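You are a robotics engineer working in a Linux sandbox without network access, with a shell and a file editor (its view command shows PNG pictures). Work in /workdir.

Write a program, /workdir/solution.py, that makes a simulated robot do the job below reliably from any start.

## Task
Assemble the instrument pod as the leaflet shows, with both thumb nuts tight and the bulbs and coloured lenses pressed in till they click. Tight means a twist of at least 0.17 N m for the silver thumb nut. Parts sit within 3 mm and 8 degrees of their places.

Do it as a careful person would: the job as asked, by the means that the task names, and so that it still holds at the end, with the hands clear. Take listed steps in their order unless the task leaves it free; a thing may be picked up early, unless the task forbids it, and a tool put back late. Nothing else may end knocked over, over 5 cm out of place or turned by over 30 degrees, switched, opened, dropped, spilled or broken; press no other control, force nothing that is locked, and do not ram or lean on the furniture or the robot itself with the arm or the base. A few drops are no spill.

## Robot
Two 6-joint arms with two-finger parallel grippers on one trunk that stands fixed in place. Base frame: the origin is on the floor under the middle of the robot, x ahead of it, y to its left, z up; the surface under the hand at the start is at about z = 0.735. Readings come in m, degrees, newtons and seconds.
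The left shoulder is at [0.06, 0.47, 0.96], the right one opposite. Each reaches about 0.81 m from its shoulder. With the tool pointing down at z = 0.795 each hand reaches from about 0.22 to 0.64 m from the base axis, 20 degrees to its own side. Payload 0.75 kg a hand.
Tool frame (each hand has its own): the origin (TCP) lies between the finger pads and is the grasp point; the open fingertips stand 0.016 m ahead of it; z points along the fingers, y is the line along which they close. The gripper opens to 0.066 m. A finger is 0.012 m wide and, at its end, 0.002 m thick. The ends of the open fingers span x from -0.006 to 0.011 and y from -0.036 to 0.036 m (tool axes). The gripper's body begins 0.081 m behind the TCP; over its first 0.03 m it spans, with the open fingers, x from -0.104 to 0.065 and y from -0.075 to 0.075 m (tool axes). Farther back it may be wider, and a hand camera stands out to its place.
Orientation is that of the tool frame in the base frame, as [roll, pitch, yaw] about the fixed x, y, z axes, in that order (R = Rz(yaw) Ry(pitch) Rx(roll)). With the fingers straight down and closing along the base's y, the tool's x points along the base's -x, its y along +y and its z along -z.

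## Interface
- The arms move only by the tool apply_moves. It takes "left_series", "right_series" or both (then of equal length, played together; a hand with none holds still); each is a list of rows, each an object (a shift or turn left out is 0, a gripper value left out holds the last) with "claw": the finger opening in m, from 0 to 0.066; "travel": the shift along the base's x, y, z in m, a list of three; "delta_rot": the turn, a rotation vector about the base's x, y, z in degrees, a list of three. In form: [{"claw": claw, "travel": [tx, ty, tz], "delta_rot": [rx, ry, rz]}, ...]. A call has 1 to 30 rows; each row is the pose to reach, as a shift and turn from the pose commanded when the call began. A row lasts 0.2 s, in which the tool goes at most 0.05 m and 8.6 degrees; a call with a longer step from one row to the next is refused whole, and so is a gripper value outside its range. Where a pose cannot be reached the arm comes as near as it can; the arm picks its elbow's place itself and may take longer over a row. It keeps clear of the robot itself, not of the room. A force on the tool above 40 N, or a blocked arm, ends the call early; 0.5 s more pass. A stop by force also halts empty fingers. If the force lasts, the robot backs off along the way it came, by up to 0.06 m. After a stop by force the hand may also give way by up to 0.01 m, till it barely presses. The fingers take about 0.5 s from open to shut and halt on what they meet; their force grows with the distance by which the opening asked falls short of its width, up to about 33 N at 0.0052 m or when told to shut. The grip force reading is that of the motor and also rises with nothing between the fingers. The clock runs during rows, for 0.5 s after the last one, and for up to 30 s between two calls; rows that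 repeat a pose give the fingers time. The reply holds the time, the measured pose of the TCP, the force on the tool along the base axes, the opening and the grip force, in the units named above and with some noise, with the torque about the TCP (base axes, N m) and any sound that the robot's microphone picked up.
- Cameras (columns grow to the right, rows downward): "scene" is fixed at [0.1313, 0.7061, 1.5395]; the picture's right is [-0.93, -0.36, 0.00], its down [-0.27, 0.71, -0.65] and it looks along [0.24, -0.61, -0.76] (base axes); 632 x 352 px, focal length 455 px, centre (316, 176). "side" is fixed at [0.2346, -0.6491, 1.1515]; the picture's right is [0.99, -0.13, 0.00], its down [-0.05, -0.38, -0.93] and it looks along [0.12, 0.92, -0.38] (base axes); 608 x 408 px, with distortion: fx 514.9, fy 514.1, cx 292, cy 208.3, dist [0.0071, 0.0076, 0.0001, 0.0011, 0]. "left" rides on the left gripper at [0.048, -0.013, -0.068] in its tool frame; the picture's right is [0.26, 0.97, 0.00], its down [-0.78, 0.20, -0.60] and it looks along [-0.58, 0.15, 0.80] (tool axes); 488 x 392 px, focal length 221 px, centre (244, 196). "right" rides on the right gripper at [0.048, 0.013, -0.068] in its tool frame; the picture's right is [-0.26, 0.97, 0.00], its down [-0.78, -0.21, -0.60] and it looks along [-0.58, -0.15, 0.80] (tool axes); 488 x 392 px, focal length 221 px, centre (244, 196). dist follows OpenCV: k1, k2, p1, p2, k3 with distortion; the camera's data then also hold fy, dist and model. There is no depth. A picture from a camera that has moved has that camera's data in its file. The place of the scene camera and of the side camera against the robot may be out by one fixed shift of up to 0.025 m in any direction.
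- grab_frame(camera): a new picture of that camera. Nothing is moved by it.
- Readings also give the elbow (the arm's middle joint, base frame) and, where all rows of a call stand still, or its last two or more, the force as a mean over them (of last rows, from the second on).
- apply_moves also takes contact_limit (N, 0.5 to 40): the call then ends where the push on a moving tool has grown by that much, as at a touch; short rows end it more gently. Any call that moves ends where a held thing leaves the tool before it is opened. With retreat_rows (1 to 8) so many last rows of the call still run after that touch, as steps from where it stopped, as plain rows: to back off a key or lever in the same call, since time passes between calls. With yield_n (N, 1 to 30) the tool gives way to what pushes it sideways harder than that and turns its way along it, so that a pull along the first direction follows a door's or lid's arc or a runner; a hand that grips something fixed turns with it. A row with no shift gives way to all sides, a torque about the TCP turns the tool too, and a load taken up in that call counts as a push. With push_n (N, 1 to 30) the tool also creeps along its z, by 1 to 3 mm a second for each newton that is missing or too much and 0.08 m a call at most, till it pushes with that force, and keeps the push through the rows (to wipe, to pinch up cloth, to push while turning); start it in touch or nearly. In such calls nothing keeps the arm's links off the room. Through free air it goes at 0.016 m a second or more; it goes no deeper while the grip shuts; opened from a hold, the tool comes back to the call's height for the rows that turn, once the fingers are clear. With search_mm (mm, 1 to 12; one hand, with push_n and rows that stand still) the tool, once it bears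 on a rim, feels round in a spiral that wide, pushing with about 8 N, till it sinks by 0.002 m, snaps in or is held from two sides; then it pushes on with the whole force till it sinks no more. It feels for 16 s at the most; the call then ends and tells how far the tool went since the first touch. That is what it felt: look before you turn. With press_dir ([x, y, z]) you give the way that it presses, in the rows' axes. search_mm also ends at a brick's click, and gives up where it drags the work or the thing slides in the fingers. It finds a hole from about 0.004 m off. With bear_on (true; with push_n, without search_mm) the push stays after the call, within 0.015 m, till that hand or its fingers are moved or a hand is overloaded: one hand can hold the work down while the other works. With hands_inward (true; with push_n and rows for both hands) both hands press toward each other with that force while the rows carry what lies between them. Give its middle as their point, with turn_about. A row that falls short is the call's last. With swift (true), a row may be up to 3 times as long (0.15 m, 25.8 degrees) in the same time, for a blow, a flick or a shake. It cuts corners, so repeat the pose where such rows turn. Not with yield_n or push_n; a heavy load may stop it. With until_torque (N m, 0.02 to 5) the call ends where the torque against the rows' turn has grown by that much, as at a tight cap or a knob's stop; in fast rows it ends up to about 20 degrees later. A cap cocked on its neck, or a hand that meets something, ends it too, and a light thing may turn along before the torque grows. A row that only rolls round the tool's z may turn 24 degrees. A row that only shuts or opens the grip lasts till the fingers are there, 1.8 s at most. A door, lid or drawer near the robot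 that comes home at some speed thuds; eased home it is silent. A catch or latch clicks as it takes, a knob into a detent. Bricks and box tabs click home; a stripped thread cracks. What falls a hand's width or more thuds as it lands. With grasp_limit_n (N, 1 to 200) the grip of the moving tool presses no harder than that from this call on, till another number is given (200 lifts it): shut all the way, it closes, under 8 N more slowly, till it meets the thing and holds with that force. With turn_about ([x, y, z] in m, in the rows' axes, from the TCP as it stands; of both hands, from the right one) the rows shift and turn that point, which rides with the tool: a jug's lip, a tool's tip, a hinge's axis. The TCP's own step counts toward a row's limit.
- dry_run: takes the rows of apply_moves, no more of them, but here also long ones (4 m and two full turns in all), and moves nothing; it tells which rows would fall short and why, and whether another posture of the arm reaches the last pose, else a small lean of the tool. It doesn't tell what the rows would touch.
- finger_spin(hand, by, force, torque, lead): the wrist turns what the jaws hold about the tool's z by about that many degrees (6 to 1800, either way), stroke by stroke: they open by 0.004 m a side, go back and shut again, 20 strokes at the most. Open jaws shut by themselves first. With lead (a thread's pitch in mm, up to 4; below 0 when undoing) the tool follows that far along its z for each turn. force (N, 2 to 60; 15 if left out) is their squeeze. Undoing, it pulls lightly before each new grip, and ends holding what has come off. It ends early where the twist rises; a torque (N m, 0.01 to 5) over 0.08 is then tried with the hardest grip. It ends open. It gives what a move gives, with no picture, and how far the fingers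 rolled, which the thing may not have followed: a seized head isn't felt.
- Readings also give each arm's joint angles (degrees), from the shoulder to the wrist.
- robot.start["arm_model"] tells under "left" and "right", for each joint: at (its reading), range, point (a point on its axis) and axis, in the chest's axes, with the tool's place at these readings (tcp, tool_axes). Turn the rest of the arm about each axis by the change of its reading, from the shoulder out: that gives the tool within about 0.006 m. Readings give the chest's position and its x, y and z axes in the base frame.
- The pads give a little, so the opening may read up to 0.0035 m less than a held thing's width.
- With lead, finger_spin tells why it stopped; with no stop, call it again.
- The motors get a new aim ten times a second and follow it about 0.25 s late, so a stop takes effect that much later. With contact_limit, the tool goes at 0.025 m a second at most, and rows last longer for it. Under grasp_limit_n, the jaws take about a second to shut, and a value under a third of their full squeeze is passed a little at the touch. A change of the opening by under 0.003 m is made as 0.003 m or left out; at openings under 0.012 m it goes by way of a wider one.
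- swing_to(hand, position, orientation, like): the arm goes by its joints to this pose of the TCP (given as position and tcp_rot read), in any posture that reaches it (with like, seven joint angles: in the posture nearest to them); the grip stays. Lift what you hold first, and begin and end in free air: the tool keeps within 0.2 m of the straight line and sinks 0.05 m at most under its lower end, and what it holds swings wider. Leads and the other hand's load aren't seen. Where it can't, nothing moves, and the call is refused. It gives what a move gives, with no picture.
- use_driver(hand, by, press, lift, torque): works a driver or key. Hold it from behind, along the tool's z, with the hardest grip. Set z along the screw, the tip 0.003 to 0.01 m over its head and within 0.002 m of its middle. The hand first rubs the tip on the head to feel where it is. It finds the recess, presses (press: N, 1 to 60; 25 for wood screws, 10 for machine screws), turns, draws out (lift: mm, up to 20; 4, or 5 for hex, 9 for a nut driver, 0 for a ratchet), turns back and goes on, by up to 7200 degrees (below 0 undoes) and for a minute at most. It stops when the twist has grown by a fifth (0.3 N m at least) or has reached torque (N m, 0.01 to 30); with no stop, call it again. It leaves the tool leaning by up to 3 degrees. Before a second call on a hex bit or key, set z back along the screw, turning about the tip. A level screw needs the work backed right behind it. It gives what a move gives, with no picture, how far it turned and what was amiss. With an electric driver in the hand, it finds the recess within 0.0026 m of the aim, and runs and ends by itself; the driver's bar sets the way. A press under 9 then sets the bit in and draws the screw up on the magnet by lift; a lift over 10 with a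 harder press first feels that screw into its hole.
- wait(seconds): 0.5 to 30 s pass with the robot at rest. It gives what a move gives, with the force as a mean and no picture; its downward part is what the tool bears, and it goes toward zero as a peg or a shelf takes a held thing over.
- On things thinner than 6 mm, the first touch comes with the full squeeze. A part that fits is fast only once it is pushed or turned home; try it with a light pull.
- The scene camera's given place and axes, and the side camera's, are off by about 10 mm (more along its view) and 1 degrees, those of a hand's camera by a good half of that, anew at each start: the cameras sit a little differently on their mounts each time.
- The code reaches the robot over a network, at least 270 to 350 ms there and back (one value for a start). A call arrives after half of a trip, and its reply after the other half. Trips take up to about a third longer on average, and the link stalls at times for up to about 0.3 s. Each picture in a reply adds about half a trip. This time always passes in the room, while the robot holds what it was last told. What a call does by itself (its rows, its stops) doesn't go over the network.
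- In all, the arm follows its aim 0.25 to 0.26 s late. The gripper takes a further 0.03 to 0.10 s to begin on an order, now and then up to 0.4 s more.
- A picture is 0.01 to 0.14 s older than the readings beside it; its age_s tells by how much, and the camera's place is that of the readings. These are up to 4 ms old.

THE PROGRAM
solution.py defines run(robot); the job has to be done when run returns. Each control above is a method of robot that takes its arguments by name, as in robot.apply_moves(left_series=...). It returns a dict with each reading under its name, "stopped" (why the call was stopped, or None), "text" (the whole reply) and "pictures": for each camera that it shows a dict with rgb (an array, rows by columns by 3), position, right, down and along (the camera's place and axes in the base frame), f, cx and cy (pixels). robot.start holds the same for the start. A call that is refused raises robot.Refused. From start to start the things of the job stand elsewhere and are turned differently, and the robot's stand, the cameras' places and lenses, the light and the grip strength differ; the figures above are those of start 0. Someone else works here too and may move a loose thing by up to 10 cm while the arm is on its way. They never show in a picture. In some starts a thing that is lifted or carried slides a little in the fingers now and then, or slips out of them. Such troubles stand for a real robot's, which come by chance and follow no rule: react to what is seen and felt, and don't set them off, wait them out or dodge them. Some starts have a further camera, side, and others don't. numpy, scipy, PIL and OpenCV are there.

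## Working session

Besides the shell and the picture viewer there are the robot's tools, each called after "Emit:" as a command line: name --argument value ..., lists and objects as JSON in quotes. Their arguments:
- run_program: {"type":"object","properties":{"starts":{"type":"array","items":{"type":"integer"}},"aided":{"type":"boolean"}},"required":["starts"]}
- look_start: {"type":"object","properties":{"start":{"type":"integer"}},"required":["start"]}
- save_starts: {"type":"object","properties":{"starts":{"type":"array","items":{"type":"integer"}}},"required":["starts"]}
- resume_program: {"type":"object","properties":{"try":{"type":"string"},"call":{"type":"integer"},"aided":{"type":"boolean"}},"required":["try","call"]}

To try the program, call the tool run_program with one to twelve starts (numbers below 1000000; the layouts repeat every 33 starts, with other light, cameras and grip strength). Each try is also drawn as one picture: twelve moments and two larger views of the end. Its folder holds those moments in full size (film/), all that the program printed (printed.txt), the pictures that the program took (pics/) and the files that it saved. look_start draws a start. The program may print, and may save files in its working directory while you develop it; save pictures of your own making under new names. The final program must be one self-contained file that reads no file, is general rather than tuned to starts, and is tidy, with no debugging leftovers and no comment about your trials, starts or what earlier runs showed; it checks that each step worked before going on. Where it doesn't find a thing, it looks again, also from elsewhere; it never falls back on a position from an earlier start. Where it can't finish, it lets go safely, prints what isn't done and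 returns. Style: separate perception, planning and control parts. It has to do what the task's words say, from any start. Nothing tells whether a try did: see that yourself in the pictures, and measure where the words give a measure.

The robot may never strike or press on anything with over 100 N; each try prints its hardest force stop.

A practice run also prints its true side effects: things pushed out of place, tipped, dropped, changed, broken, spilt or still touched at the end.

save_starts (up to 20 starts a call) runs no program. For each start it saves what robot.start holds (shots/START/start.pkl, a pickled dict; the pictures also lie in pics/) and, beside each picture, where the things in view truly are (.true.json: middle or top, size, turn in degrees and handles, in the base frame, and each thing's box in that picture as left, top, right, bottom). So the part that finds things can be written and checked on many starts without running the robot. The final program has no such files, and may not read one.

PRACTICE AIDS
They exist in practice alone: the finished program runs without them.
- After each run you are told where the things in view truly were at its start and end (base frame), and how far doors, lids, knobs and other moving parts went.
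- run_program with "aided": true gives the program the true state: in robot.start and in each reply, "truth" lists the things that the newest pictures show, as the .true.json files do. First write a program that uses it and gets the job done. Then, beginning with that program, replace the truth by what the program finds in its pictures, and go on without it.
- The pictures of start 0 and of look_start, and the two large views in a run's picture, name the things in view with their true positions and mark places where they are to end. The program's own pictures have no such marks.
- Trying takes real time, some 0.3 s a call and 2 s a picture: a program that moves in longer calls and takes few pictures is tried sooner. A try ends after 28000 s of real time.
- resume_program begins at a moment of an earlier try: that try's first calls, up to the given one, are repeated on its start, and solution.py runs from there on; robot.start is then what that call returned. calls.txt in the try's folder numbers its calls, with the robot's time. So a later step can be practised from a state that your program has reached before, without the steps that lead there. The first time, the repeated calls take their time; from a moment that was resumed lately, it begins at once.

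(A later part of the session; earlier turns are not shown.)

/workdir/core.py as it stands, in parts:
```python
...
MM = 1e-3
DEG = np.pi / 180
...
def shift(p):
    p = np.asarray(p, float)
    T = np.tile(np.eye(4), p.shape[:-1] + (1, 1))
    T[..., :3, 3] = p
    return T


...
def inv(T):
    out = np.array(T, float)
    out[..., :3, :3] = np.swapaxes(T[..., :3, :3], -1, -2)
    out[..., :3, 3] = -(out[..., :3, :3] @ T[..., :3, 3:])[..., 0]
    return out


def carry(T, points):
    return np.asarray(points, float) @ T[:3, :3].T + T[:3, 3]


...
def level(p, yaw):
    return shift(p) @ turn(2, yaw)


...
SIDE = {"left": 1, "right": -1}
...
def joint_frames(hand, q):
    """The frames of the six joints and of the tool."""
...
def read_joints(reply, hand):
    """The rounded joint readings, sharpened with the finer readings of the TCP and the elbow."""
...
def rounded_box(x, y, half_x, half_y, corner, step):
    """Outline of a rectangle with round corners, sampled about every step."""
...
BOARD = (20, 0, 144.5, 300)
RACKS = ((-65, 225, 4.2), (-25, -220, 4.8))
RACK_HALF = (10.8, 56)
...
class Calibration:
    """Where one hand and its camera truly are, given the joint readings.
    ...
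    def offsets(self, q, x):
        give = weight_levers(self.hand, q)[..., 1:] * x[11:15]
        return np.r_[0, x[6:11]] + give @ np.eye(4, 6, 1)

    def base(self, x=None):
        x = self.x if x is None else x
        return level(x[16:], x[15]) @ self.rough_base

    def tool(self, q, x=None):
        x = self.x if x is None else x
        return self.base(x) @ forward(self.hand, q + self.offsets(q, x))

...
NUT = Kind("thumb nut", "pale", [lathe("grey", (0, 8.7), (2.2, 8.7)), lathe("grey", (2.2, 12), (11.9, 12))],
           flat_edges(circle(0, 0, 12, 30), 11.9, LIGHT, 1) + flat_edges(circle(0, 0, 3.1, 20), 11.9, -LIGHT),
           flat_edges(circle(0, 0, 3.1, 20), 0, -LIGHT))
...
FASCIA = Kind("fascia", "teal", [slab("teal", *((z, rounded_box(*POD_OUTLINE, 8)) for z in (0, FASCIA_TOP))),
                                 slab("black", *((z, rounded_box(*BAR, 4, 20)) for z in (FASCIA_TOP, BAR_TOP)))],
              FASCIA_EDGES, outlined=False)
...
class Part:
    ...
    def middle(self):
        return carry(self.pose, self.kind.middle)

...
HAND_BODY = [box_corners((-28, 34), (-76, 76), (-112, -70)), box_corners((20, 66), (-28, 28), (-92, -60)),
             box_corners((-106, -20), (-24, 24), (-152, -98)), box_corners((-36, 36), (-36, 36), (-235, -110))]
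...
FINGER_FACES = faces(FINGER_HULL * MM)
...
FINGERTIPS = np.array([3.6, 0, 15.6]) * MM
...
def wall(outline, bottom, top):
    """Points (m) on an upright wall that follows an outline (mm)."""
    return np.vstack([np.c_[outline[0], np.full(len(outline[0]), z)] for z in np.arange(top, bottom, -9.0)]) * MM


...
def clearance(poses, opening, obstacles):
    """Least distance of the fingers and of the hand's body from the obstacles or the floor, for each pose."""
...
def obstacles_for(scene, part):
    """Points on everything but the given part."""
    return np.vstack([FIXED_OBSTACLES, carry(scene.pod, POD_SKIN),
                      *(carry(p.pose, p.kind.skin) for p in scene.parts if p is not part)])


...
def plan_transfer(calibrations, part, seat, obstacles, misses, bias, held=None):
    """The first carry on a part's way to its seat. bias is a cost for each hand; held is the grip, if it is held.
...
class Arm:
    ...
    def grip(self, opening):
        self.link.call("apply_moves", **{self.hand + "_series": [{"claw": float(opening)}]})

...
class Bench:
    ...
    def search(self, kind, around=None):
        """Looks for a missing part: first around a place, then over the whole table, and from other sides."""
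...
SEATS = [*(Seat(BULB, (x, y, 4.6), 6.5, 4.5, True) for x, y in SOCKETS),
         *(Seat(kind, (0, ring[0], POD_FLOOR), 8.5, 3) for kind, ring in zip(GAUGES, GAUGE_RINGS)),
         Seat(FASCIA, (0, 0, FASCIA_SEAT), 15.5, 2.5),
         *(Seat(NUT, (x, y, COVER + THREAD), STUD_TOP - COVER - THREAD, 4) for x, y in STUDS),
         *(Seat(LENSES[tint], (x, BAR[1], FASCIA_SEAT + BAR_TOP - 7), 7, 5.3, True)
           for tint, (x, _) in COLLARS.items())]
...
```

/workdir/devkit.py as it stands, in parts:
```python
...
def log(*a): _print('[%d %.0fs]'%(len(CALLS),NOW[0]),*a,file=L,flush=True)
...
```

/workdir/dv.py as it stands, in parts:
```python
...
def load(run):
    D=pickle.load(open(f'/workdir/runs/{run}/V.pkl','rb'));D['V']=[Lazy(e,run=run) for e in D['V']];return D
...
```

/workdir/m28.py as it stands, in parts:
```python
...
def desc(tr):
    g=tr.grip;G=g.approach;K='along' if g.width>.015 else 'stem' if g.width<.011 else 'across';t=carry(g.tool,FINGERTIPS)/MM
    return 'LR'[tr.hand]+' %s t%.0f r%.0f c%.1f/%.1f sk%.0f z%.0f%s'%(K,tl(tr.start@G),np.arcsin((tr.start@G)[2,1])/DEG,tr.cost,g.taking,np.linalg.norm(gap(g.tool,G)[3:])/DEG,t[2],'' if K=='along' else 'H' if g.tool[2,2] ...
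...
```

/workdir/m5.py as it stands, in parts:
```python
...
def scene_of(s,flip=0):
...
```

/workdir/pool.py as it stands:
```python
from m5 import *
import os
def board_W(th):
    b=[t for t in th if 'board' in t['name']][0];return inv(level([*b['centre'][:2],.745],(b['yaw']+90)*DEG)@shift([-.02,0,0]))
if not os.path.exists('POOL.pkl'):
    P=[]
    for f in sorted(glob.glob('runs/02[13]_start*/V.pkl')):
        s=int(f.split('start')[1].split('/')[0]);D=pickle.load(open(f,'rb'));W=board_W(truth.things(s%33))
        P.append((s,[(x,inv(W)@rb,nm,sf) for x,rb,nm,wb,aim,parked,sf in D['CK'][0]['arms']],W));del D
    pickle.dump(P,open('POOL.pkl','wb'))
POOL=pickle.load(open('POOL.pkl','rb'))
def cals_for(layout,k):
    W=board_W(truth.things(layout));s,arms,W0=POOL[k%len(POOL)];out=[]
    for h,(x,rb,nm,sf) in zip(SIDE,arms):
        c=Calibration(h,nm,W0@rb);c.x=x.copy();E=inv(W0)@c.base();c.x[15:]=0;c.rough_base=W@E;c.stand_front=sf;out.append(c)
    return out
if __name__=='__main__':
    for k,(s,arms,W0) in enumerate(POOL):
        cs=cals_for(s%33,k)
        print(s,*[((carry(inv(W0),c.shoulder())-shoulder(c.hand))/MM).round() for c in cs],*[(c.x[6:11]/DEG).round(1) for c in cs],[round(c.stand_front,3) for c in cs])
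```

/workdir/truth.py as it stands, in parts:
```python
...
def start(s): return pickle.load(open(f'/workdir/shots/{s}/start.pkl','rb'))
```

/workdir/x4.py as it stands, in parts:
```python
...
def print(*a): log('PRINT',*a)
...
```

View /workdir/v/a.png

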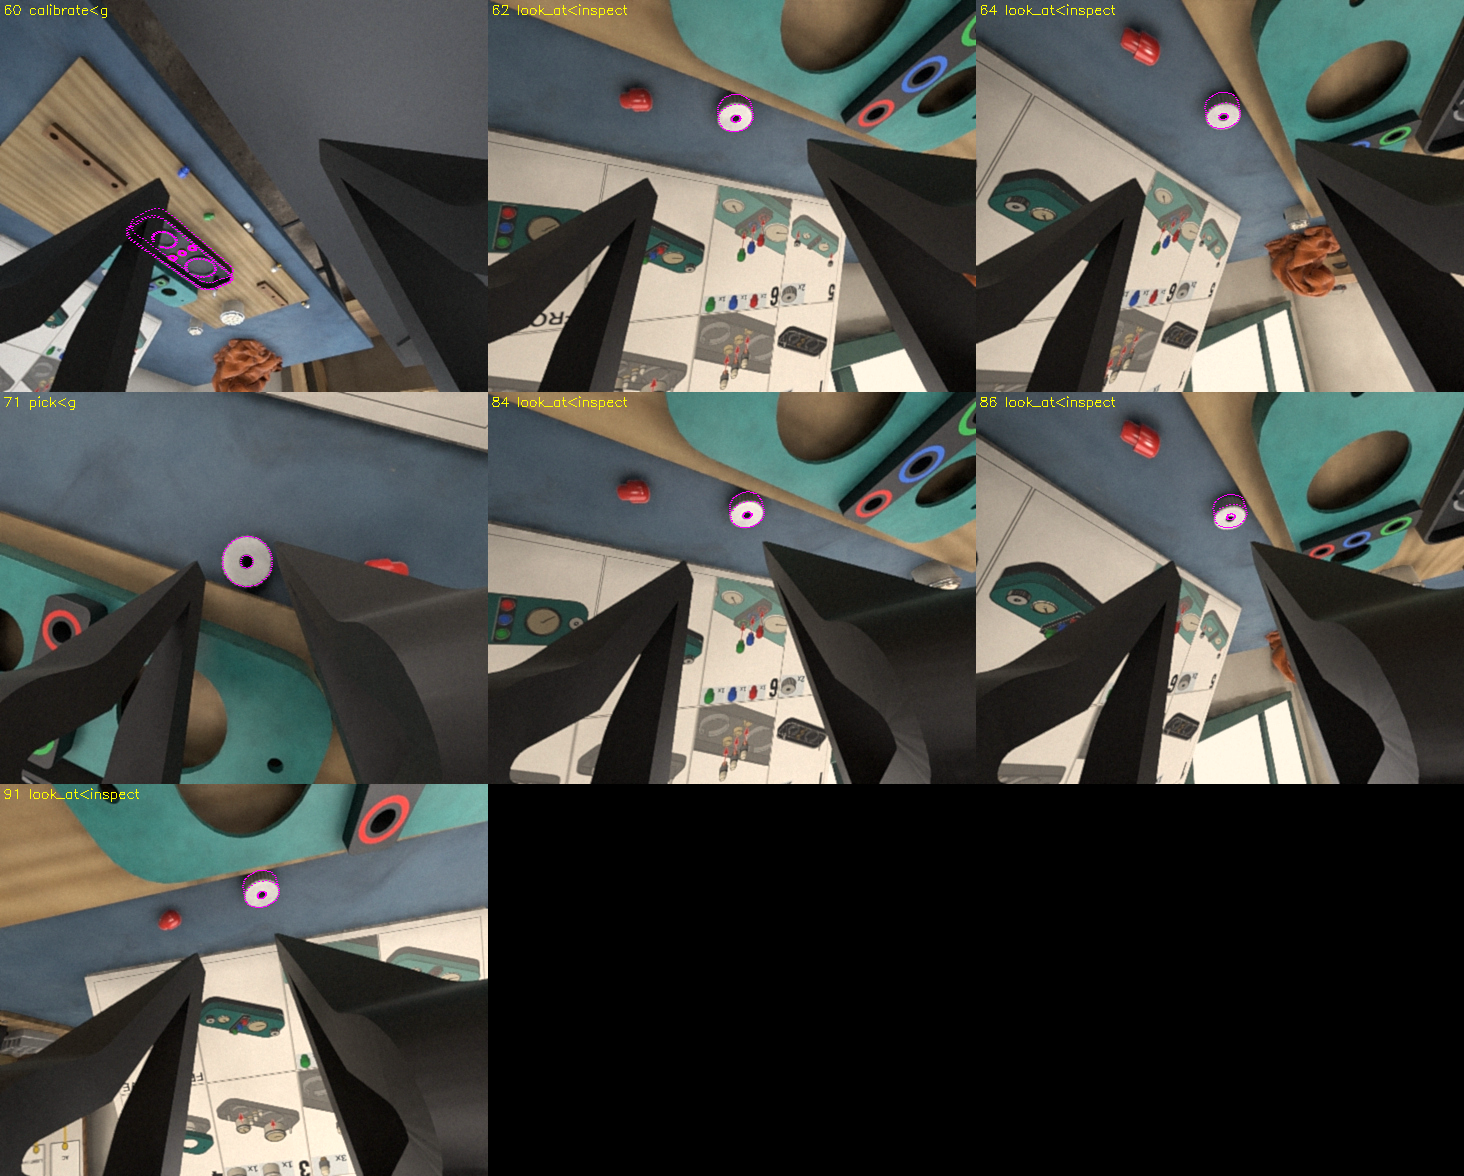

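```bash
cd /workdir && grep -A7 "PICK thumb nut" runs/023_start79/log.txt | cut -c1-170 | head -40; cat > m30.py <<'E'
from m28 import *
from dv import load
D=load('029_start211');cals=[]
for h,(x,rb,nm) in zip(SIDE,D['cal']):
    c=Calibration(h,nm,rb);c.x=x;cals.append(c)
sc,_=scene_of(13)
nut=[p for p in sc.parts if p.kind is NUT and p.middle[0]>.17][0];fas=[p for p in sc.parts if p.kind is FASCIA][0]
print(nut.middle/MM)
board=wall(rounded_box(*BOARD,1,1),-1,0)
for k in range(70,77):
    r=D['calls'][k][2]
    if 'right_position' not in r: continue
    T=cals[1].tool(read_joints(r,'right'));op=r['right_gripper_width']
    print(k,D['calls'][k][0],(carry(T,FINGERTIPS)/MM).round(1),'op %.1f'%(op/MM),r['right_ft_force'],'board',(clearance(T,op,board)[:,0]/MM).round(1),'fascia',(clearance(T,op,carry(fas.pose,FASCIA.skin))[:,0]/MM).round(1),'nut',(clearance(T,op,carry(nut.pose,NUT.skin))[:,0]/MM).round(1))
for gone in (0,1):
    if gone: sc.parts.remove(fas)
    for dy in (0,10):
        nut.pose=shift(dy*MM*Y)@level([.180,-.041,-.01],0);ob=obstacles_for(sc,nut)
        try:
            tr=plan_transfer(cals,nut,SEATS[6].pose,ob,([],[]),(0,0));T=tr.start@tr.grip.approach
            print(gone,dy,desc(tr),'op %.0f'%(tr.opening/MM),(carry(T,FINGERTIPS)/MM).round(1),T[:3,1].round(2),'board',(clearance(T,tr.opening,board)[:,0]/MM).round(1),'fascia',(clearance(T,tr.opening,carry(fas.pose,FASCIA.skin))[:,0]/MM).round(1))
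        except Failed: print(gone,dy,'FAIL')
E
python3 m30.py
```

```text
[374 629s] PICK thumb nut right final -38/-38 roll0 cost 5.9 open 37/37
[381 640s]   pick share 0.82 [-0.2 0.3 0.0 0.2 0.0 0.0]
[384 646s]   settle [3.0 1.2 5.6 0.5 -0.6 -0.2]
[387 650s]   held 0.70/58 [-0.0 -0.7 0.6 0.1 0.1 0.1] open 23.4
[394 662s]   held 0.66/54 [-0.1 -0.0 0.2 0.1 0.1 0.1] open 23.4
[396 664s]   held 0.70/57 [0.0 -0.0 0.1 0.1 0.1 0.1] open 23.4
[398 668s]   settle [0.4 -0.4 0.7 -0.1 -0.2 0.2]
[401 674s]   push 3 [-1.5 -0.9 0.9 -0.2 0.2 0.1] [-4 -7 2]
--
[685 1189s] PICK thumb nut right final -8/-7 roll0 cost 0.0 open 37/37
[690 1196s]   pick share 0.69 [-1.1 -0.2 0.0 -0.0 0.2 -0.0]
[691 1198s]   settle [0.4 -0.2 0.7 0.0 0.0 -0.2]
[694 1202s]   held 0.68/61 [1.2 -0.4 -0.2 -0.0 0.0 -0.0] open 23.5
[696 1205s]   held 0.70/63 [-0.0 0.0 0.0 -0.1 -0.0 -0.0] open 23.5
[696 1205s]   pod 0.83/95 [0.2 0.4 -0.8 0.0 0.1 0.3]
[698 1207s]   held 0.74/67 [0.0 -0.0 -0.0 -0.0 -0.0 -0.0] open 23.5
[698 1207s]   pod 0.80/78 [0.3 0.0 -1.1 -0.0 0.2 -0.1]
[181.   -42.    -4.05]
71 apply_moves [184.1 -40.6   6.1] op 31.9 [-2.4, -1.5, 0.9] board [ 6.9 37.8] fascia [ 6.1 29.3] nut [ 3.4 37.8]
72 apply_moves [183.4 -40.    5.5] op 31.9 [-6.9, -6.1, 3.3] board [ 6.1 37.4] fascia [ 5.3 29. ] nut [ 3.3 37.4]
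73 apply_moves [183.4 -40.2   5.2] op 31.9 [2.1, 2.6, 1.9] board [ 5.9 37.1] fascia [ 5.2 28.8] nut [ 3.5 37.1]
74 apply_moves [185.1 -41.5   6.8] op 15.1 [0.8, -1.7, 1.4] board [10.7 38.5] fascia [ 9.7 29.9] nut [ 1.7 38.5]
75 apply_moves [187.8 -44.1   8.1] op 0.0 [2.5, 0.4, -0.4] board [15.  39.4] fascia [13.6 30.6] nut [ 3.1 39.4]
76 apply_moves [187.7 -43.6   8.3] op 31.9 [5.6, 3.3, -1.1] board [10.8 39.3] fascia [ 9.9 30.7] nut [ 3.1 39.3]
0 0 R along t-34 r0 c10.5/1.0 sk0 z10 op 32 [180.7 -40.6   0.3] [ 0.5  -0.87  0.  ] board [ 0.2 33.8] fascia [-0.4 25.8]
0 10 FAIL
1 0 R along t-38 r0 c6.9/1.0 sk0 z10 op 32 [180.8 -40.5   0.3] [ 0.5  -0.87  0.  ] board [-0.1 23.7] fascia [-2.1 22. ]
1 10 R along t41 r0 c7.6/1.0 sk0 z10 op 32 [180.9 -30.5   0.4] [-0.5   0.87  0.  ] board [-0.3 16.1] fascia [-3.7 -1.4]
```

```bash
cd /workdir && cat > m31.py <<'E'
from m28 import *
from dv import load
for run,ks in (('029_start211',range(68,75)),('023_start79',range(378,386))):
    D=load(run);cals=[]
    for h,(x,rb,nm) in zip(SIDE,D['cal']):
        c=Calibration(h,nm,rb);c.x=x;cals.append(c)
    for k in ks:
        n,kw,r=D['calls'][k]
        if 'right_position' not in r: print(k,n);continue
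        q=read_joints(r,'right');T=cals[1].tool(q);fr=joint_frames('right',q);B=cals[1].base()
        print(k,n,len(kw.get('right_series',[])),(carry(T,FINGERTIPS)/MM).round(1),(q/DEG).round(2),np.round(r['right_ft_force'],0),np.round(r['right_ft_torque'],2),r['text'].split('\n')[0][:60])
    print('body corners',[(carry(T,c)/MM)[carry(T,c)[:,2].argsort()[:2]].round().tolist() for c in HAND_BODY],'wrist',(carry(B,fr[3][:3,3])/MM).round(),'elbow',(carry(B,fr[2][:3,3])/MM).round())
    del D
E
python3 m31.py; grep -h "settle" runs/023_start*/log.txt runs/029_start*/log.txt | python3 -c "
import sys,re,numpy as np
a=np.array([[float(v) for v in re.search(r'settle \[(.*)\]',l).group(1).split()] for l in sys.stdin]);print(len(a),np.percentile(a[:,2],[1,5,50,95,99,99.8]),(a[:,2]>2.5).sum())"; grep -B3 -E "settle \[\S+ \S+ (2\.[5-9]|[3-9]\.)" runs/02[139]_start*/log.txt | grep -E "PICK|settle" | cut -c1-170 | head -30
```

```text
68 swing_to 0 [180.2 -41.7  70.1] [  42.29   60.31   42.27  -11.03   45.96 -163.53] [-10. -10.   1.] [ 0.04 -0.04  0.05] t: 120.2
69 apply_moves 8 [179.1 -40.6  17.9] [  42.5    65.2    42.72  -12.38   40.8  -161.77] [-6. -5. -1.] [ 0.07 -0.06 -0.03] t: 122.6
70 grab_frame
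71 apply_moves 7 [184.1 -40.6   6.1] [  42.16   67.07   41.63  -12.44   39.07 -161.87] [-2. -2.  1.] [ 0.05 -0.02  0.01] t: 125.3
72 apply_moves 5 [183.4 -40.    5.5] [  42.14   67.11   41.63  -11.89   39.05 -161.93] [-7. -6.  3.] [ 0.04  0.03 -0.06] t: 127.0
73 apply_moves 5 [183.4 -40.2   5.2] [  42.12   67.12   41.65  -11.88   39.05 -161.76] [2. 3. 2.] [ 0.09  0.13 -0.06] t: 128.8
74 apply_moves 1 [185.1 -41.5   6.8] [  42.01   67.03   41.57  -12.16   39.12 -161.88] [ 1. -2.  1.] [ 0.08 -0.04 -0.01] t: 130.7
body corners [[[158.0, -145.0, 59.0], [83.0, -13.0, 60.0]], [[174.0, -81.0, 78.0], [146.0, -32.0, 79.0]], [[63.0, -139.0, 38.0], [39.0, -98.0, 39.0]], [[113.0, -125.0, 88.0], [77.0, -62.0, 88.0]]] wrist [  76. -105.  180.] elbow [-137. -293.  275.]
378 swing_to 0 [181.1 -41.1  69.6] [ 38.97  57.29  50.1    5.01  36.89 169.53] [-10.  -6.   2.] [-0.04  0.06 -0.04] t: 637.3
379 apply_moves 8 [182.7 -41.4  12.9] [ 39.01  63.24  49.59   5.23  31.35 168.77] [-2. -2. -0.] [ 0.03 -0.03  0.04] t: 639.7
380 grab_frame
381 apply_moves 7 [184.9 -38.4   1.6] [ 39.    65.    48.83   6.31  29.27 168.29] [ 5.  4. -0.] [-0.06  0.06 -0.03] t: 642.5
382 apply_moves 5 [184.8 -38.3   1.3] [ 39.    65.    48.91   6.4   29.16 168.11] [ 4.  3. -1.] [0.01 0.04 0.  ] t: 644.5
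383 apply_moves 5 [185.  -38.4   1.2] [ 39.02  65.    48.93   6.23  29.08 168.23] [0. 1. 1.] [ 0.09 -0.07  0.  ] t: 646.3
384 apply_moves 1 [184.9 -38.8   1. ] [ 39.02  64.98  48.96   6.03  29.18 168.29] [ 6.  4. -0.] [-0.04  0.04  0.05] t: 647.6
385 apply_moves 10 [184.  -38.3  79.5] [ 39.1   56.89  49.41   4.48  36.89 170.1 ] [ 3.  2. -2.] [-0.08  0.06 -0.01] t: 650.4
body corners [[[75.0, -39.0, 127.0], [182.0, -147.0, 127.0]], [[140.0, -42.0, 149.0], [180.0, -82.0, 149.0]], [[56.0, -132.0, 101.0], [90.0, -166.0, 101.0]], [[81.0, -90.0, 153.0], [132.0, -141.0, 154.0]]] wrist [  86. -135.  242.] elbow [-139. -315.  326.]
1086 [-1.415 -0.9    0.2    1.1    2.1    5.464] 9
runs/021_start41/log.txt-[864 1735s] PICK blue lens left relay -37/52 MAKESHIFT 2.2 w10 skew0 roll0 cost 7.7 open 22/22
runs/021_start41/log.txt:[872 1748s]   settle [-0.1 -0.4 2.5 -0.2 -0.1 -0.0]
runs/021_start57/log.txt-[901 1826s] PICK red lens right relay -8/-7 roll-0 cost 2.7 open 25/25
runs/021_start57/log.txt:[909 1839s]   settle [0.7 1.2 3.1 0.2 -0.2 -0.1]
runs/021_start63/log.txt-[392 658s] PICK thumb nut right final -45/-45 roll0 cost 1.9 open 42/37
runs/021_start63/log.txt:[401 674s]   settle [2.6 4.0 9.0 1.2 -0.2 -0.2]
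runs/021_start63/log.txt:[800 1584s]   settle [0.7 1.6 2.5 0.6 -0.2 -0.0]
runs/023_start68/log.txt-[591 1059s]   settle [0.8 0.1 -1.1 -0.0 -0.0 0.2]
runs/023_start68/log.txt:[602 1073s]   settle [1.8 -0.9 3.5 -0.2 -0.2 0.1]
runs/023_start68/log.txt-[666 1161s]   settle [-0.7 -0.0 -3.0 -0.0 -0.1 -0.0]
runs/023_start68/log.txt:[675 1173s]   settle [-0.1 -0.9 3.3 -0.3 -0.1 -0.0]
runs/023_start69/log.txt-[513 969s]   settle [0.4 0.9 0.4 0.1 -0.0 0.1]
runs/023_start69/log.txt:[521 995s]   settle [0.6 -0.7 2.8 -0.3 -0.1 0.0]
runs/023_start69/log.txt-[1029 1855s] PICK blue lens right final 45/-45 roll0 cost 0.8 open 31/25
runs/023_start69/log.txt:[1037 1868s]   settle [4.8 2.6 8.7 1.1 -0.8 -0.4]
runs/023_start69/log.txt-[1048 1886s] PICK blue lens right final 37/-52 roll-0 cost 1.9 open 25/25
runs/023_start69/log.txt:[1054 1896s]   settle [3.9 2.2 8.5 1.1 -0.7 -0.4]
runs/023_start76/log.txt-[783 1480s]   settle [0.1 -0.1 1.0 0.0 -0.0 -0.0]
runs/023_start76/log.txt:[791 1506s]   settle [-0.6 0.0 3.6 -0.0 0.2 0.2]
runs/023_start79/log.txt-[374 629s] PICK thumb nut right final -38/-38 roll0 cost 5.9 open 37/37
runs/023_start79/log.txt:[384 646s]   settle [3.0 1.2 5.6 0.5 -0.6 -0.2]
runs/029_start211/log.txt-[65 114s] PICK thumb nut right relay -34/-34 MAKESHIFT 1.0 w24 skew0 roll-0 cost 9.9 open 32/37
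runs/029_start211/log.txt:[74 129s]   settle [1.9 0.9 4.8 0.6 -0.2 -0.2]
runs/029_start229/log.txt-[94 204s] PICK green lens right relay -30/0 MAKESHIFT 1.8 w18 skew0 roll0 cost 6.3 open 23/30
runs/029_start229/log.txt:[103 219s]   settle [2.0 -0.5 3.3 0.5 -0.2 -0.3]
```

```bash
cd /workdir && grep -n -A6 "^FINGER_HULL" src/*.py | cut -c1-170; grep -n -A4 "^JOINT_LIMITS" src/*.py | cut -c1-170; cat > m32.py <<'E'
from m28 import *
from dv import load
import re
edges=np.vstack([wall(rounded_box(*BOARD,1,.5),-1,0),*[wall(rounded_box(x,y,*RACK_HALF,1,.5),2,10) for x,y,_ in RACKS]])
for run in sorted(os.listdir('runs')):
    if run[:3] not in ('021','023','028','029'): continue
    lines=open(f'runs/{run}/log.txt').read().split('\n');D=None;hand=None
    for l in lines:
        if 'PICK' in l: hand='left' if ' left ' in l else 'right';what=l;armed=True
        elif ' settle ' in l and hand and armed:
            armed=False;k=int(l[1:].split()[0]);res=np.array(re.search(r'settle \[(.*)\]',l).group(1).split(),float)
            if D is None:
                D=pickle.load(open(f'runs/{run}/V.pkl','rb'));D.pop('V');D.pop('survey',0);cals={}
                for h,(x,rb,nm) in zip(SIDE,D['cal']): c=cals[h]=Calibration(h,nm,rb);c.x=x
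            if k>len(D['calls']): continue
            r=D['calls'][k-1][2];q=read_joints(r,hand);T=cals[hand].tool(q);op=r[hand+'_gripper_width']
            loc=carry(inv(T),edges);loc[:,1]=abs(loc[:,1])-op/2;d=(loc@FINGER_FACES[:,:3].T+FINGER_FACES[:,3]).max(1);j=d.argmin()
            if res[2]>2.2 or d[j]<4*MM or q[1]>58*DEG: print(run[:3],run[9:],k,what.split('PICK')[1][:14],'res',res[:3],'edge %.1f'%(d[j]/MM),(loc[j]/MM).round(),'tip',(carry(T,FINGERTIPS)/MM).round(),'q1 %.1f q2 %.0f'%(q[1]/DEG,q[2]/DEG),'off %.1f'%(cals[hand].offsets(q,cals[hand].x)[1]/DEG))
E
python3 m32.py
```

```text
src/c_shapes.py:29:FINGER_HULL = np.array([(x, y, z) for z, y, xs in (
src/c_shapes.py-30-    (16, 0, (-1.3, 8.4)), (16, 1.8, (-1.3, 8.4)), (-24, 3.9, (-15.5, 22.7)), (-24, 19.2, (-10, 17)),
src/c_shapes.py-31-    (-48, 6, (-25, 32)), (-48, 29, (-16, 22)), (-68, 8, (-13, 20)), (-68, 32, (-13, 20))) for x in xs])
src/c_shapes.py-32-
src/c_shapes.py-33-
src/c_shapes.py-34-def box_corners(x, y, z):
src/c_shapes.py-35-    return np.array(list(itertools.product(x, y, z))) * MM
src/a_geometry.py:123:JOINT_LIMITS = np.array([[-175, 175], [-104, 70], [2, 178], [-175, 175], [-105, 126], [-175, 175]]) * DEG
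src/a_geometry.py-124-READ_INDEX = [0, 1, 3, 4, 5, 6]
src/a_geometry.py-125-READ_SIGN = {"left": np.array([-1, 1, 1, -1, 1, -1]), "right": np.ones(6)}
src/a_geometry.py-126-MAX_OPENING = 0.066
src/a_geometry.py-127-
021 33 204  bulb left fin res [ 0.5 -1.3  0.8] edge 0.4 [12.  9.  1.] tip [-90. 199.   5.] q1 34.5 q2 119 off 0.1
021 33 345  thumb nut lef res [-0.1  0.3  0.2] edge 28.8 [25. 25. 35.] tip [ 118. -163.    6.] q1 61.7 q2 51 off -0.1
021 33 812  red lens righ res [0.7 0.2 1.2] edge 1.5 [-4.  4. 12.] tip [ 180. -126.   -3.] q1 65.1 q2 47 off 0.2
021 41 121  bulb left rel res [-0.5 -0.5  0.6] edge 2.3 [-6. -2.  9.] tip [-77. 158.   4.] q1 19.8 q2 130 off -0.1
021 41 182  bulb left rel res [ 0.8 -0.   1. ] edge 1.5 [-5.  4.  8.] tip [-94. 275.   5.] q1 18.2 q2 136 off -0.1
021 41 835  blue lens lef res [ 0.3 -0.7  1.5] edge 7.2 [-7.  6. 17.] tip [-142.  -53.    8.] q1 60.9 q2 55 off -0.1
021 41 872  blue lens lef res [-0.1 -0.4  2.5] edge 8.9 [-11.   4.  16.] tip [-142.  -52.    9.] q1 57.3 q2 62 off -0.1
021 41 957  red lens righ res [ 0.6 -0.1  0. ] edge 2.1 [17. -0. -2.] tip [   3. -155.    5.] q1 41.1 q2 97 off 0.2
021 48 815  green lens ri res [0.3 0.4 1. ] edge 2.1 [ 9. -2. 18.] tip [-114.   18.    6.] q1 34.3 q2 119 off 0.1
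021 51 575  thumb nut rig res [-0.5  0.3 -1.3] edge 2.5 [-2.  3. 18.] tip [  79. -278.    3.] q1 42.3 q2 85 off -0.3
021 51 928  red lens righ res [0.5 0.5 1.9] edge 1.5 [11.  7.  7.] tip [187. -99.  -4.] q1 59.8 q2 56 off -0.3
021 54 276  speedometer l res [-0.5  0.9 -0.8] edge 42.8 [-39.  34.  12.] tip [ 89. 216.  19.] q1 59.7 q2 52 off 0.2
021 54 297  speedometer l res [0.3 0.1 0.5] edge 49.9 [-19.  50.  30.] tip [ 86. 215.  19.] q1 61.9 q2 43 off 0.2
021 54 336  fuel gauge le res [-0.8  1.2 -0.3] edge 3.3 [-4.  3. 19.] tip [ 24. 327.   7.] q1 36.1 q2 115 off 0.3
021 54 370  fascia right  res [0.5 0.5 0.9] edge 35.8 [19. 25. 52.] tip [131.  57.  24.] q1 64.2 q2 42 off 0.0
021 54 739  green lens ri res [0.7 0.4 0.9] edge 2.5 [ 9. -3. 19.] tip [ -39. -295.    6.] q1 24.6 q2 138 off 0.0
021 55 119  bulb left rel res [-0.5 -0.3  0.7] edge 2.0 [-6.  3.  9.] tip [-90. 256.   5.] q1 24.3 q2 121 off 0.3
021 55 366  fascia left f res [ 1.5 -0.6  1.5] edge 44.1 [21. 30. 60.] tip [123.  -8.  24.] q1 59.5 q2 55 off 0.2
021 55 555  thumb nut rig res [-0.9 -0.4  0.5] edge 3.4 [-3.  3. 19.] tip [ 163. -202.    5.] q1 50.5 q2 69 off 0.0
021 55 920  red lens righ res [-0.5  0.2 -0. ] edge 1.0 [12. -0. 10.] tip [  -4. -172.    4.] q1 40.2 q2 88 off 0.0
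021 56 77  bulb left fin res [-0.1 -0.7 -0.5] edge 22.6 [-16.  10.  36.] tip [-89. -63.   4.] q1 60.6 q2 56 off 0.0
021 56 316  fuel gauge le res [-0.7  0.5  0.3] edge 3.3 [-3. -3. 19.] tip [-30. 225.  15.] q1 24.2 q2 119 off -0.0
021 56 359  fascia left f res [-0.1  1.4 -0.6] edge 41.5 [32. 21. 58.] tip [119.  -7.  22.] q1 59.1 q2 52 off 0.0
021 56 384  fascia left f res [ 0.9 -0.6  0.3] edge 43.3 [22. 30. 59.] tip [122. -11.  23.] q1 58.1 q2 58 off 0.0
021 56 580  thumb nut rig res [ 0.2 -0.1  0.6] edge 3.4 [-4.  2. 19.] tip [ 115. -310.   -2.] q1 42.3 q2 88 off 0.2
021 56 888  blue lens rig res [-0.2  0.8 -0.1] edge 4.0 [-8.  3. 10.] tip [  -2. -208.    4.] q1 35.3 q2 98 off 0.2
021 57 207  bulb left rel res [-0.1  0.1  0.4] edge 2.4 [10.  6. 13.] tip [-63. 317.  -5.] q1 23.8 q2 140 off -0.3
021 57 909  red lens righ res [0.7 1.2 3.1] edge 28.4 [26. 28. 26.] tip [ 121. -155.    7.] q1 53.6 q2 61 off -0.4
021 63 82  bulb left fin res [-0.5  0.6 -0.7] edge 2.4 [12.  2. 14.] tip [-115.   90.    4.] q1 32.8 q2 116 off -0.0
021 63 201  bulb left rel res [-1.3  0.6 -0.9] edge 2.0 [-3.  1. 18.] tip [-127.  295.    3.] q1 18.6 q2 133 off -0.0
021 63 401  thumb nut rig res [2.6 4.  9. ] edge 2.2 [-4. -2. 14.] tip [   4. -161.   15.] q1 43.4 q2 97 off 0.4
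021 63 845  blue lens lef res [-0.3  0.5  0.3] edge 2.0 [-5.  8.  6.] tip [-148.   17.   -2.] q1 35.0 q2 115 off -0.0
021 63 945  red lens righ res [-0.3  0.7 -0.5] edge 3.0 [ 21.   4. -10.] tip [198. -92.  -6.] q1 65.4 q2 51 off 0.3
021 64 90  bulb left rel res [-1.3  1.3 -0.7] edge 2.9 [-3.  1. 19.] tip [-120.   71.    3.] q1 37.1 q2 94 off 0.3
021 64 212  bulb left rel res [-0.   0.8 -0.6] edge 1.3 [12.  6.  8.] tip [-135.  316.   -7.] q1 19.4 q2 135 off 0.3
021 64 875  green lens ri res [-0.3 -0.5 -0.4] edge 1.6 [-3.  4. 14.] tip [  35. -310.   -6.] q1 34.6 q2 124 off -0.2
023 67 386  thumb nut rig res [0.8 0.1 0. ] edge 3.6 [-9.  3.  4.] tip [ 181. -170.   -5.] q1 44.3 q2 86 off 0.5
023 68 207  bulb left fin res [ 0.2 -0.3  0.3] edge 1.5 [ 9.  3. 17.] tip [-119.  213.    5.] q1 45.9 q2 91 off 0.2
023 68 377  fascia right  res [ 1.3 -0.2  0.9] edge 45.4 [24. 31. 61.] tip [120.  -8.  24.] q1 65.0 q2 44 off 0.0
023 68 1010  blue lens rig res [-0.7 -1.3  0.4] edge 1.6 [ 9.  1. 18.] tip [-112. -125.    5.] q1 54.9 q2 68 off 0.1
023 68 1047  red lens righ res [0.  0.8 1. ] edge 0.4 [10.  2. 12.] tip [ 177. -188.   -3.] q1 62.0 q2 49 off 0.0
023 69 412  thumb nut rig res [-1.  -1.2  0.7] edge 0.3 [-4.  0.  8.] tip [ -52. -175.    5.] q1 31.7 q2 107 off 0.2
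023 69 1037  blue lens rig res [4.8 2.6 8.7] edge 7.1 [ 2. -8. 23.] tip [ -43. -230.   14.] q1 30.6 q2 126 off 0.3
023 69 1054  blue lens rig res [3.9 2.2 8.5] edge 6.4 [18. -6.  9.] tip [ -41. -229.   13.] q1 26.1 q2 130 off 0.3
023 69 1073  blue lens rig res [ 0.1 -0.3  0.9] edge 2.2 [13. -2. 10.] tip [ -46. -230.    5.] q1 25.6 q2 117 off 0.3
023 69 1154  red lens righ res [0.6 0.  0.1] edge 2.1 [19.  0. -7.] tip [  -1. -149.    5.] q1 29.3 q2 134 off 0.3
023 71 73  bulb left fin res [0.2 0.3 0.1] edge 3.4 [15.  3.  9.] tip [-105.  -82.    5.] q1 35.9 q2 125 off 0.3
023 71 113  bulb left fin res [ 0.7 -0.7  1.1] edge 1.9 [10.  2. 18.] tip [-111.   95.    5.] q1 39.6 q2 100 off 0.3
023 71 151  bulb left fin res [-0.8 -1.1  0.2] edge 3.9 [14.  3. 11.] tip [-110.  216.    5.] q1 25.2 q2 159 off 0.3
023 71 298  thumb nut lef res [0.1 0.9 0.7] edge 43.4 [-45.  44.  -9.] tip [  63. -143.    5.] q1 59.3 q2 53 off 0.2
023 71 575  thumb nut rig res [-0.4 -1.1 -0.6] edge 0.9 [-2. -1. 17.] tip [ 103. -288.    4.] q1 55.2 q2 67 off 0.3
023 73 208  bulb left rel res [ 0.7 -0.6  0.1] edge 2.5 [-3. -1. 18.] tip [-106.  288.    4.] q1 17.1 q2 139 off -0.2
023 73 683  thumb nut rig res [-0.5 -1.2 -0.3] edge 5.1 [-9.  3.  9.] tip [ 180. -197.   -1.] q1 59.7 q2 54 off -0.4
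023 73 991  green lens ri res [-0.   0.3  1.8] edge 15.7 [24. 28. -4.] tip [  25. -246.    7.] q1 63.5 q2 50 off -0.5
023 73 1029  blue lens rig res [0.6 0.2 0.6] edge 1.6 [-5.  2. 12.] tip [ -48. -309.   -5.] q1 27.3 q2 118 off -0.4
023 73 1090  red lens left res [-0.3 -0.2 -0.3] edge 2.9 [18.  3. -3.] tip [191. -29.  -6.] q1 54.5 q2 71 off -0.1
023 76 73  bulb left fin res [-0.9 -0.4  0.8] edge 3.8 [11.  6. 16.] tip [-106.   11.    5.] q1 31.1 q2 128 off 0.4
023 76 411  thumb nut rig res [0.9 0.7 0.1] edge 1.2 [-4.  2. 13.] tip [ 176. -162.   -4.] q1 63.1 q2 47 off 0.5
023 77 112  bulb left rel res [1.  0.2 0.6] edge 2.5 [-7.  3.  8.] tip [-139.  187.   -5.] q1 22.6 q2 130 off 0.1
023 77 174  bulb left rel res [0.8 0.1 0.4] edge 3.2 [13.  3. 13.] tip [-66. 311.  -6.] q1 22.3 q2 135 off 0.1
023 77 1048  blue lens rig res [-0.3  1.  -0.8] edge 2.6 [12.  8.  9.] tip [   7. -229.    3.] q1 47.3 q2 74 off 0.1
023 77 1244  red lens left res [-0.4  0.2  0.9] edge 1.4 [11. -1. 12.] tip [ -38. -158.    5.] q1 50.0 q2 70 off 0.0
023 79 72  bulb left rel res [-0.   0.3 -0.2] edge 3.6 [-8.  3.  9.] tip [-136.   19.   -7.] q1 43.6 q2 84 off -0.5
023 79 283  fuel gauge le res [ 1.1  0.1 -0.3] edge 2.5 [-3. -2. 18.] tip [188. 235.   6.] q1 48.5 q2 78 off -0.5
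023 79 384  thumb nut rig res [3.  1.2 5.6] edge 0.7 [-3.  4. 12.] tip [185. -38.   1.] q1 65.0 q2 49 off 0.0
023 79 691  thumb nut rig res [ 0.4 -0.2  0.7] edge 3.7 [-4.  8. 10.] tip [ 119. -327.   -4.] q1 43.2 q2 85 off 0.0
023 79 1043  blue lens rig res [-0.3 -0.2 -0.2] edge 3.6 [ 9. -4. 20.] tip [-117. -133.    4.] q1 34.4 q2 100 off 0.0
023 79 1113  red lens righ res [-1.   0.3 -0.2] edge 6.6 [-15.   4.  -2.] tip [ 195. -103.   -6.] q1 62.9 q2 51 off 0.0
023 83 314  fascia left f res [ 1.2 -0.9  0.8] edge 25.0 [ 3. 18. 41.] tip [153. -58.  23.] q1 61.0 q2 46 off -0.1
023 83 354  thumb nut lef res [-0.2 -0.5 -0. ] edge 31.3 [-48.  10. -20.] tip [  54. -178.    5.] q1 58.3 q2 58 off -0.1
023 83 984  green lens ri res [-0.  -0.3 -0.3] edge 2.1 [11.  2. 15.] tip [ -58. -290.    4.] q1 33.0 q2 116 off -0.3
023 83 1086  red lens left res [ 0.2 -0.2 -0.8] edge 49.1 [46. 66. -9.] tip [  75. -143.    4.] q1 59.2 q2 53 off -0.1
023 91 1382  red lens left res [-0.3  0.1  0.4] edge 1.5 [ 9.  3. 18.] tip [ 156. -160.    5.] q1 55.1 q2 67 off -0.0
023 92 222  bulb left fin res [ 0.8 -0.4  0.8] edge 3.7 [16. 16. -8.] tip [-17. 258.   6.] q1 32.5 q2 139 off 0.1
023 92 375  thumb nut rig res [-0.   0.3  0.1] edge 7.5 [ 26.   5. -10.] tip [205. -42.  -0.] q1 66.1 q2 51 off 0.1
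023 92 1060  green lens ri res [0.5 0.3 0.3] edge 2.2 [15. 14. -7.] tip [  21. -244.    5.] q1 35.2 q2 128 off -0.0
023 92 1099  green lens ri res [-0.8  0.5  0.1] edge 1.2 [14. 13. -6.] tip [  20. -244.    5.] q1 35.0 q2 129 off -0.0
023 92 1138  green lens ri res [-0.4  1.1  0.8] edge 1.4 [ 21.   4. -13.] tip [  19. -241.    6.] q1 34.2 q2 131 off -0.0
023 92 1179  green lens ri res [-0.7 -0.4  0.2] edge 0.9 [ 21.   4. -14.] tip [  21. -245.    5.] q1 34.2 q2 132 off -0.0
023 92 1357  blue lens lef res [ 0.6  0.6 -0. ] edge 2.7 [11. -3. 16.] tip [-117. -127.    5.] q1 50.5 q2 77 off 0.2
023 98 137  bulb left rel res [ 0.3 -0.4 -0.2] edge 3.4 [ 7. -4. 19.] tip [-116.  196.    4.] q1 24.2 q2 121 off 0.0
023 98 376  fascia right  res [0.3 0.2 0.8] edge 25.1 [12. 18. 41.] tip [145.  -2.  24.] q1 65.4 q2 45 off 0.3
023 98 717  thumb nut rig res [ 0.9 -0.3  0.8] edge 29.3 [-45.  10. -18.] tip [ 229. -256.   -4.] q1 58.1 q2 60 off 0.3
029 198 75  red lens righ res [0.1 0.2 0.9] edge 2.0 [-5.  2. 11.] tip [ 179. -126.   -3.] q1 65.5 q2 44 off 0.3
029 198 102  bulb left rel res [-1.5  1.9 -0.6] edge 2.9 [ 7.  3. 19.] tip [-114.   49.    3.] q1 26.5 q2 116 off -0.0
029 198 170  bulb left fin res [ 0.5 -0.6  0.8] edge 0.8 [12.  9.  1.] tip [-90. 199.   5.] q1 34.3 q2 119 off -0.0
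029 209 82  bulb left rel res [ 0.8 -0.2  0.3] edge 2.0 [-4.  3. 13.] tip [-66. 312.  -6.] q1 24.8 q2 124 off 0.1
029 209 104  bulb left rel res [ 0.1  0.4 -0.1] edge 3.1 [-8.  3.  7.] tip [-140.  187.   -6.] q1 22.8 q2 130 off 0.1
029 209 127  red lens left res [ 0.4 -0.3  0.9] edge 2.0 [-5. -2. 12.] tip [ -38. -158.    5.] q1 50.3 q2 69 off 0.1
029 209 151  blue lens rig res [-0.6 -2.1 -0.4] edge 0.8 [11.  6.  7.] tip [   7. -233.    4.] q1 39.0 q2 92 off -0.1
029 211 74  thumb nut rig res [1.9 0.9 4.8] edge 5.9 [-8.  3. 14.] tip [183. -40.   5.] q1 67.1 q2 42 off 0.2
029 211 112  red lens righ res [-0.3 -0.8  0.8] edge 7.7 [-16.   4.  -2.] tip [ 195. -105.   -5.] q1 62.7 q2 51 off 0.2
029 211 143  bulb left rel res [-0.6  0.4 -0.3] edge 1.6 [-6.  3.  9.] tip [-134.   19.   -7.] q1 43.4 q2 84 off -0.3
029 222 71  bulb left rel res [0.7 0.4 0.8] edge 2.0 [10.  5. 14.] tip [-62. 317.  -5.] q1 23.9 q2 139 off -0.4
029 226 73  bulb left rel res [-0.8  0.2  0.5] edge 2.2 [10. -2. 18.] tip [-108.  290.    5.] q1 21.3 q2 132 off -0.0
029 228 71  red lens righ res [-0.7 -0.1  1. ] edge 3.4 [20.  4. -7.] tip [197. -94.  -4.] q1 64.5 q2 53 off 0.3
029 228 103  blue lens rig res [-0.2  1.   0.9] edge 3.0 [-6.  9.  4.] tip [-149.   16.   -3.] q1 48.7 q2 84 off 0.3
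029 228 130  bulb left rel res [0.5 0.6 0.9] edge 3.9 [-1.  4. 20.] tip [-124.  295.    5.] q1 18.3 q2 133 off 0.2
029 228 171  bulb left fin res [ 0.3 -0.7  0.4] edge 3.5 [13.  2. 15.] tip [-114.   87.    5.] q1 32.9 q2 116 off 0.2
029 229 103  green lens ri res [ 2.  -0.5  3.3] edge 0.7 [ 9.  2. 16.] tip [  44. -310.   -3.] q1 41.8 q2 95 off -0.3
029 229 148  bulb left fin res [ 0.  -0.9  1.1] edge 1.6 [12. 12. -2.] tip [-80. 140.   6.] q1 32.5 q2 140 off 0.3
029 231 75  red lens righ res [0.7 0.6 1.3] edge 2.0 [-5.  3. 11.] tip [ 181. -124.   -3.] q1 64.6 q2 49 off -0.1
029 231 97  bulb left rel res [-1.   1.1 -0.4] edge 3.0 [ 7.  4. 19.] tip [-113.   48.    3.] q1 26.6 q2 116 off 0.0
029 231 168  bulb left fin res [ 1.2 -1.1  1. ] edge 0.5 [12.  9.  1.] tip [-90. 199.   6.] q1 34.6 q2 119 off 0.0
029 261 72  red lens righ res [ 0.6 -0.9 -0.9] edge 3.2 [ 22.   5. -11.] tip [200. -94.  -6.] q1 65.4 q2 52 off 0.3
029 261 143  bulb left rel res [ 0.5 -0.5 -0.3] edge 2.7 [-1.  3. 19.] tip [-124.  294.    4.] q1 18.6 q2 133 off 0.1
029 261 163  thumb nut rig res [-1.  -1.2 -0.4] edge 2.1 [-6.  3.  9.] tip [   2. -169.    4.] q1 44.5 q2 80 off 0.3
029 264 72  red lens righ res [-0.2  0.5  1. ] edge 0.9 [11.  2. 11.] tip [ 179. -125.   -3.] q1 65.7 q2 46 off 0.1
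029 264 187  bulb left fin res [0.2 0.6 0.8] edge 0.8 [12. 10. -0.] tip [-91. 200.   5.] q1 35.0 q2 119 off 0.1
```

```bash
cd /workdir && cat x9.py | cut -c1-220 | head -30; for d in runs/025_start*; do echo $d; cut -c1-150 $d/log.txt | head -14; done | head -60; python3 - <<'E'
import pickle
s=pickle.load(open('/workdir/shots/13/start.pkl','rb'))
print([ (j['range']) for j in s['arm_model']['right']['joints']] if 'joints' in s['arm_model']['right'] else s['arm_model']['right'].keys())
E
```

```text
def run(robot):
    link=Link(robot);arm=Arm(link,'left');other=Arm(link,'right')
    other.swing(inverse('right',tool_pose([.3,-.44,1.05],0,0)))
    for q1 in (60,66,67,68,68.5):
        q=np.array([-56,q1,25,0,30,0])*DEG
        print(q1,forward('left',q)[:3,3])
        try:
            arm.swing(q);print(' swing',arm.q/DEG,extra(link.reply))
            arm.swing(q-np.eye(6)[1]*5*DEG);ok=arm.follow(np.linspace(arm.q,q,5)[1:]);print(' rows',ok,arm.q/DEG,extra(link.reply))
        except Failed as e: print(' failed',e)
runs/025_start0
dict_keys(['at', 'range', 'point', 'axis', 'slides', 'tcp', 'tool_axes'])
```

```bash
cd /workdir && cut -c1-200 runs/025_start0/printed.txt | head -20; python3 - <<'E'
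import pickle
for k in (0,13,14):
    s=pickle.load(open('/workdir/shots/%d/start.pkl'%k,'rb'));print(k,s['arm_model']['right']['range'])
E
grep -n -B1 -A14 "def offsets" src/d_calibration.py | cut -c1-160; cat > m33.py <<'E'
from m28 import *
out=[]
for run in sorted(os.listdir('runs')):
    if run[:3] not in ('021','023','028','029') or not os.path.exists(f'runs/{run}/V.pkl'): continue
    D=pickle.load(open(f'runs/{run}/V.pkl','rb'));s=int(run[9:])
    m=[max(read_joints(r,h)[1] for _,_,r in D['calls'] if h+'_position' in r)/DEG for h in SIDE]
    if max(m)>65.3: out.append('%s(%d) %.1f/%.1f'%(run[9:],s%33,*m))
    if s==211:
        for k in range(68,77):
            r=D['calls'][k][2];print(k,D['calls'][k][0],[l for l in r['text'].split('\n') if l and not re.match(r'(t:|left_|right_|chest)',l)])
    del D
print(*out,sep=' | ')
E
python3 m33.py | cut -c1-900
```

```text
60 [ 0.49 -0.17  1.  ]
 swing [-56.24  60.1   25.06   0.12  29.98  -0.32] []
 rows True [-56.03  60.44  25.78   0.35  29.72  -0.52] []
66 [ 0.49 -0.17  0.92]
 swing [-55.98  65.97  24.89   0.07  29.88  -0.2 ] []
 rows True [-55.96  66.29  23.99  -0.32  30.41   0.3 ] []
67 [ 0.49 -0.17  0.91]
 swing [-56.    67.31  25.31   0.28  29.93  -0.19] []
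 rows True [-55.93  67.05  24.07  -0.03  30.81  -0.02] []
68 [ 0.49 -0.17  0.89]
 swing [-55.95  67.86  25.35   0.22  29.68   0.08] []
 rows True [-55.98  68.22  24.58  -0.4   30.34   0.38] []
68.5 [ 0.49 -0.17  0.89]
 swing [-55.95  69.02  24.85  -0.11  30.26   0.08] []
 rows True [-55.74  68.28  24.46  -0.67  30.35   0.94] []
0 [[-175.0, 175.0], [-104.0, 70.0], [0.0, 0.0], [2.0, 178.0], [-175.0, 175.0], [-105.0, 126.0], [-175.0, 175.0]]
13 [[-175.0, 175.0], [-104.0, 70.0], [0.0, 0.0], [2.0, 178.0], [-175.0, 175.0], [-105.0, 126.0], [-175.0, 175.0]]
14 [[-175.0, 175.0], [-104.0, 70.0], [0.0, 0.0], [2.0, 178.0], [-175.0, 175.0], [-105.0, 126.0], [-175.0, 175.0]]
191-
192:    def offsets(self, q, x):
193-        give = weight_levers(self.hand, q)[..., 1:] * x[11:15]
194-        return np.r_[0, x[6:11]] + give @ np.eye(4, 6, 1)
195-
196-    def base(self, x=None):
197-        x = self.x if x is None else x
198-        return level(x[16:], x[15]) @ self.rough_base
199-
200-    def tool(self, q, x=None):
201-        x = self.x if x is None else x
202-        return self.base(x) @ forward(self.hand, q + self.offsets(q, x))
203-
204-    def mount(self, x=None):
205-        return twist((self.x if x is None else x)[:6], self.nominal_mount[:3, 3]) @ self.nominal_mount
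206-
68 swing_to []
69 apply_moves ["right joints allow a turn about the tool's z of: [330.0, -10.0]"]
70 grab_frame ['taken']
71 apply_moves ["right joints allow a turn about the tool's z of: [330.0, -10.0]"]
72 apply_moves ["right joints allow a turn about the tool's z of: [330.0, -10.0]"]
73 apply_moves ["right joints allow a turn about the tool's z of: [330.0, -10.0]"]
74 apply_moves ["right joints allow a turn about the tool's z of: [330.0, -10.0]", 'stopped in row 1 (right hand): the held thing left the tool; the commanded pose is now the measured one']
75 apply_moves ["right joints allow a turn about the tool's z of: [330.0, -10.0]"]
76 apply_moves ["right joints allow a turn about the tool's z of: [330.0, -10.0]"]
63(30) 54.4/66.5 | 92(26) 57.7/66.1 | 98(32) 53.4/65.5 | 198(0) 40.9/65.5 | 211(13) 55.7/67.1 | 261(30) 42.7/65.4 | 264(0) 47.9/65.7
```

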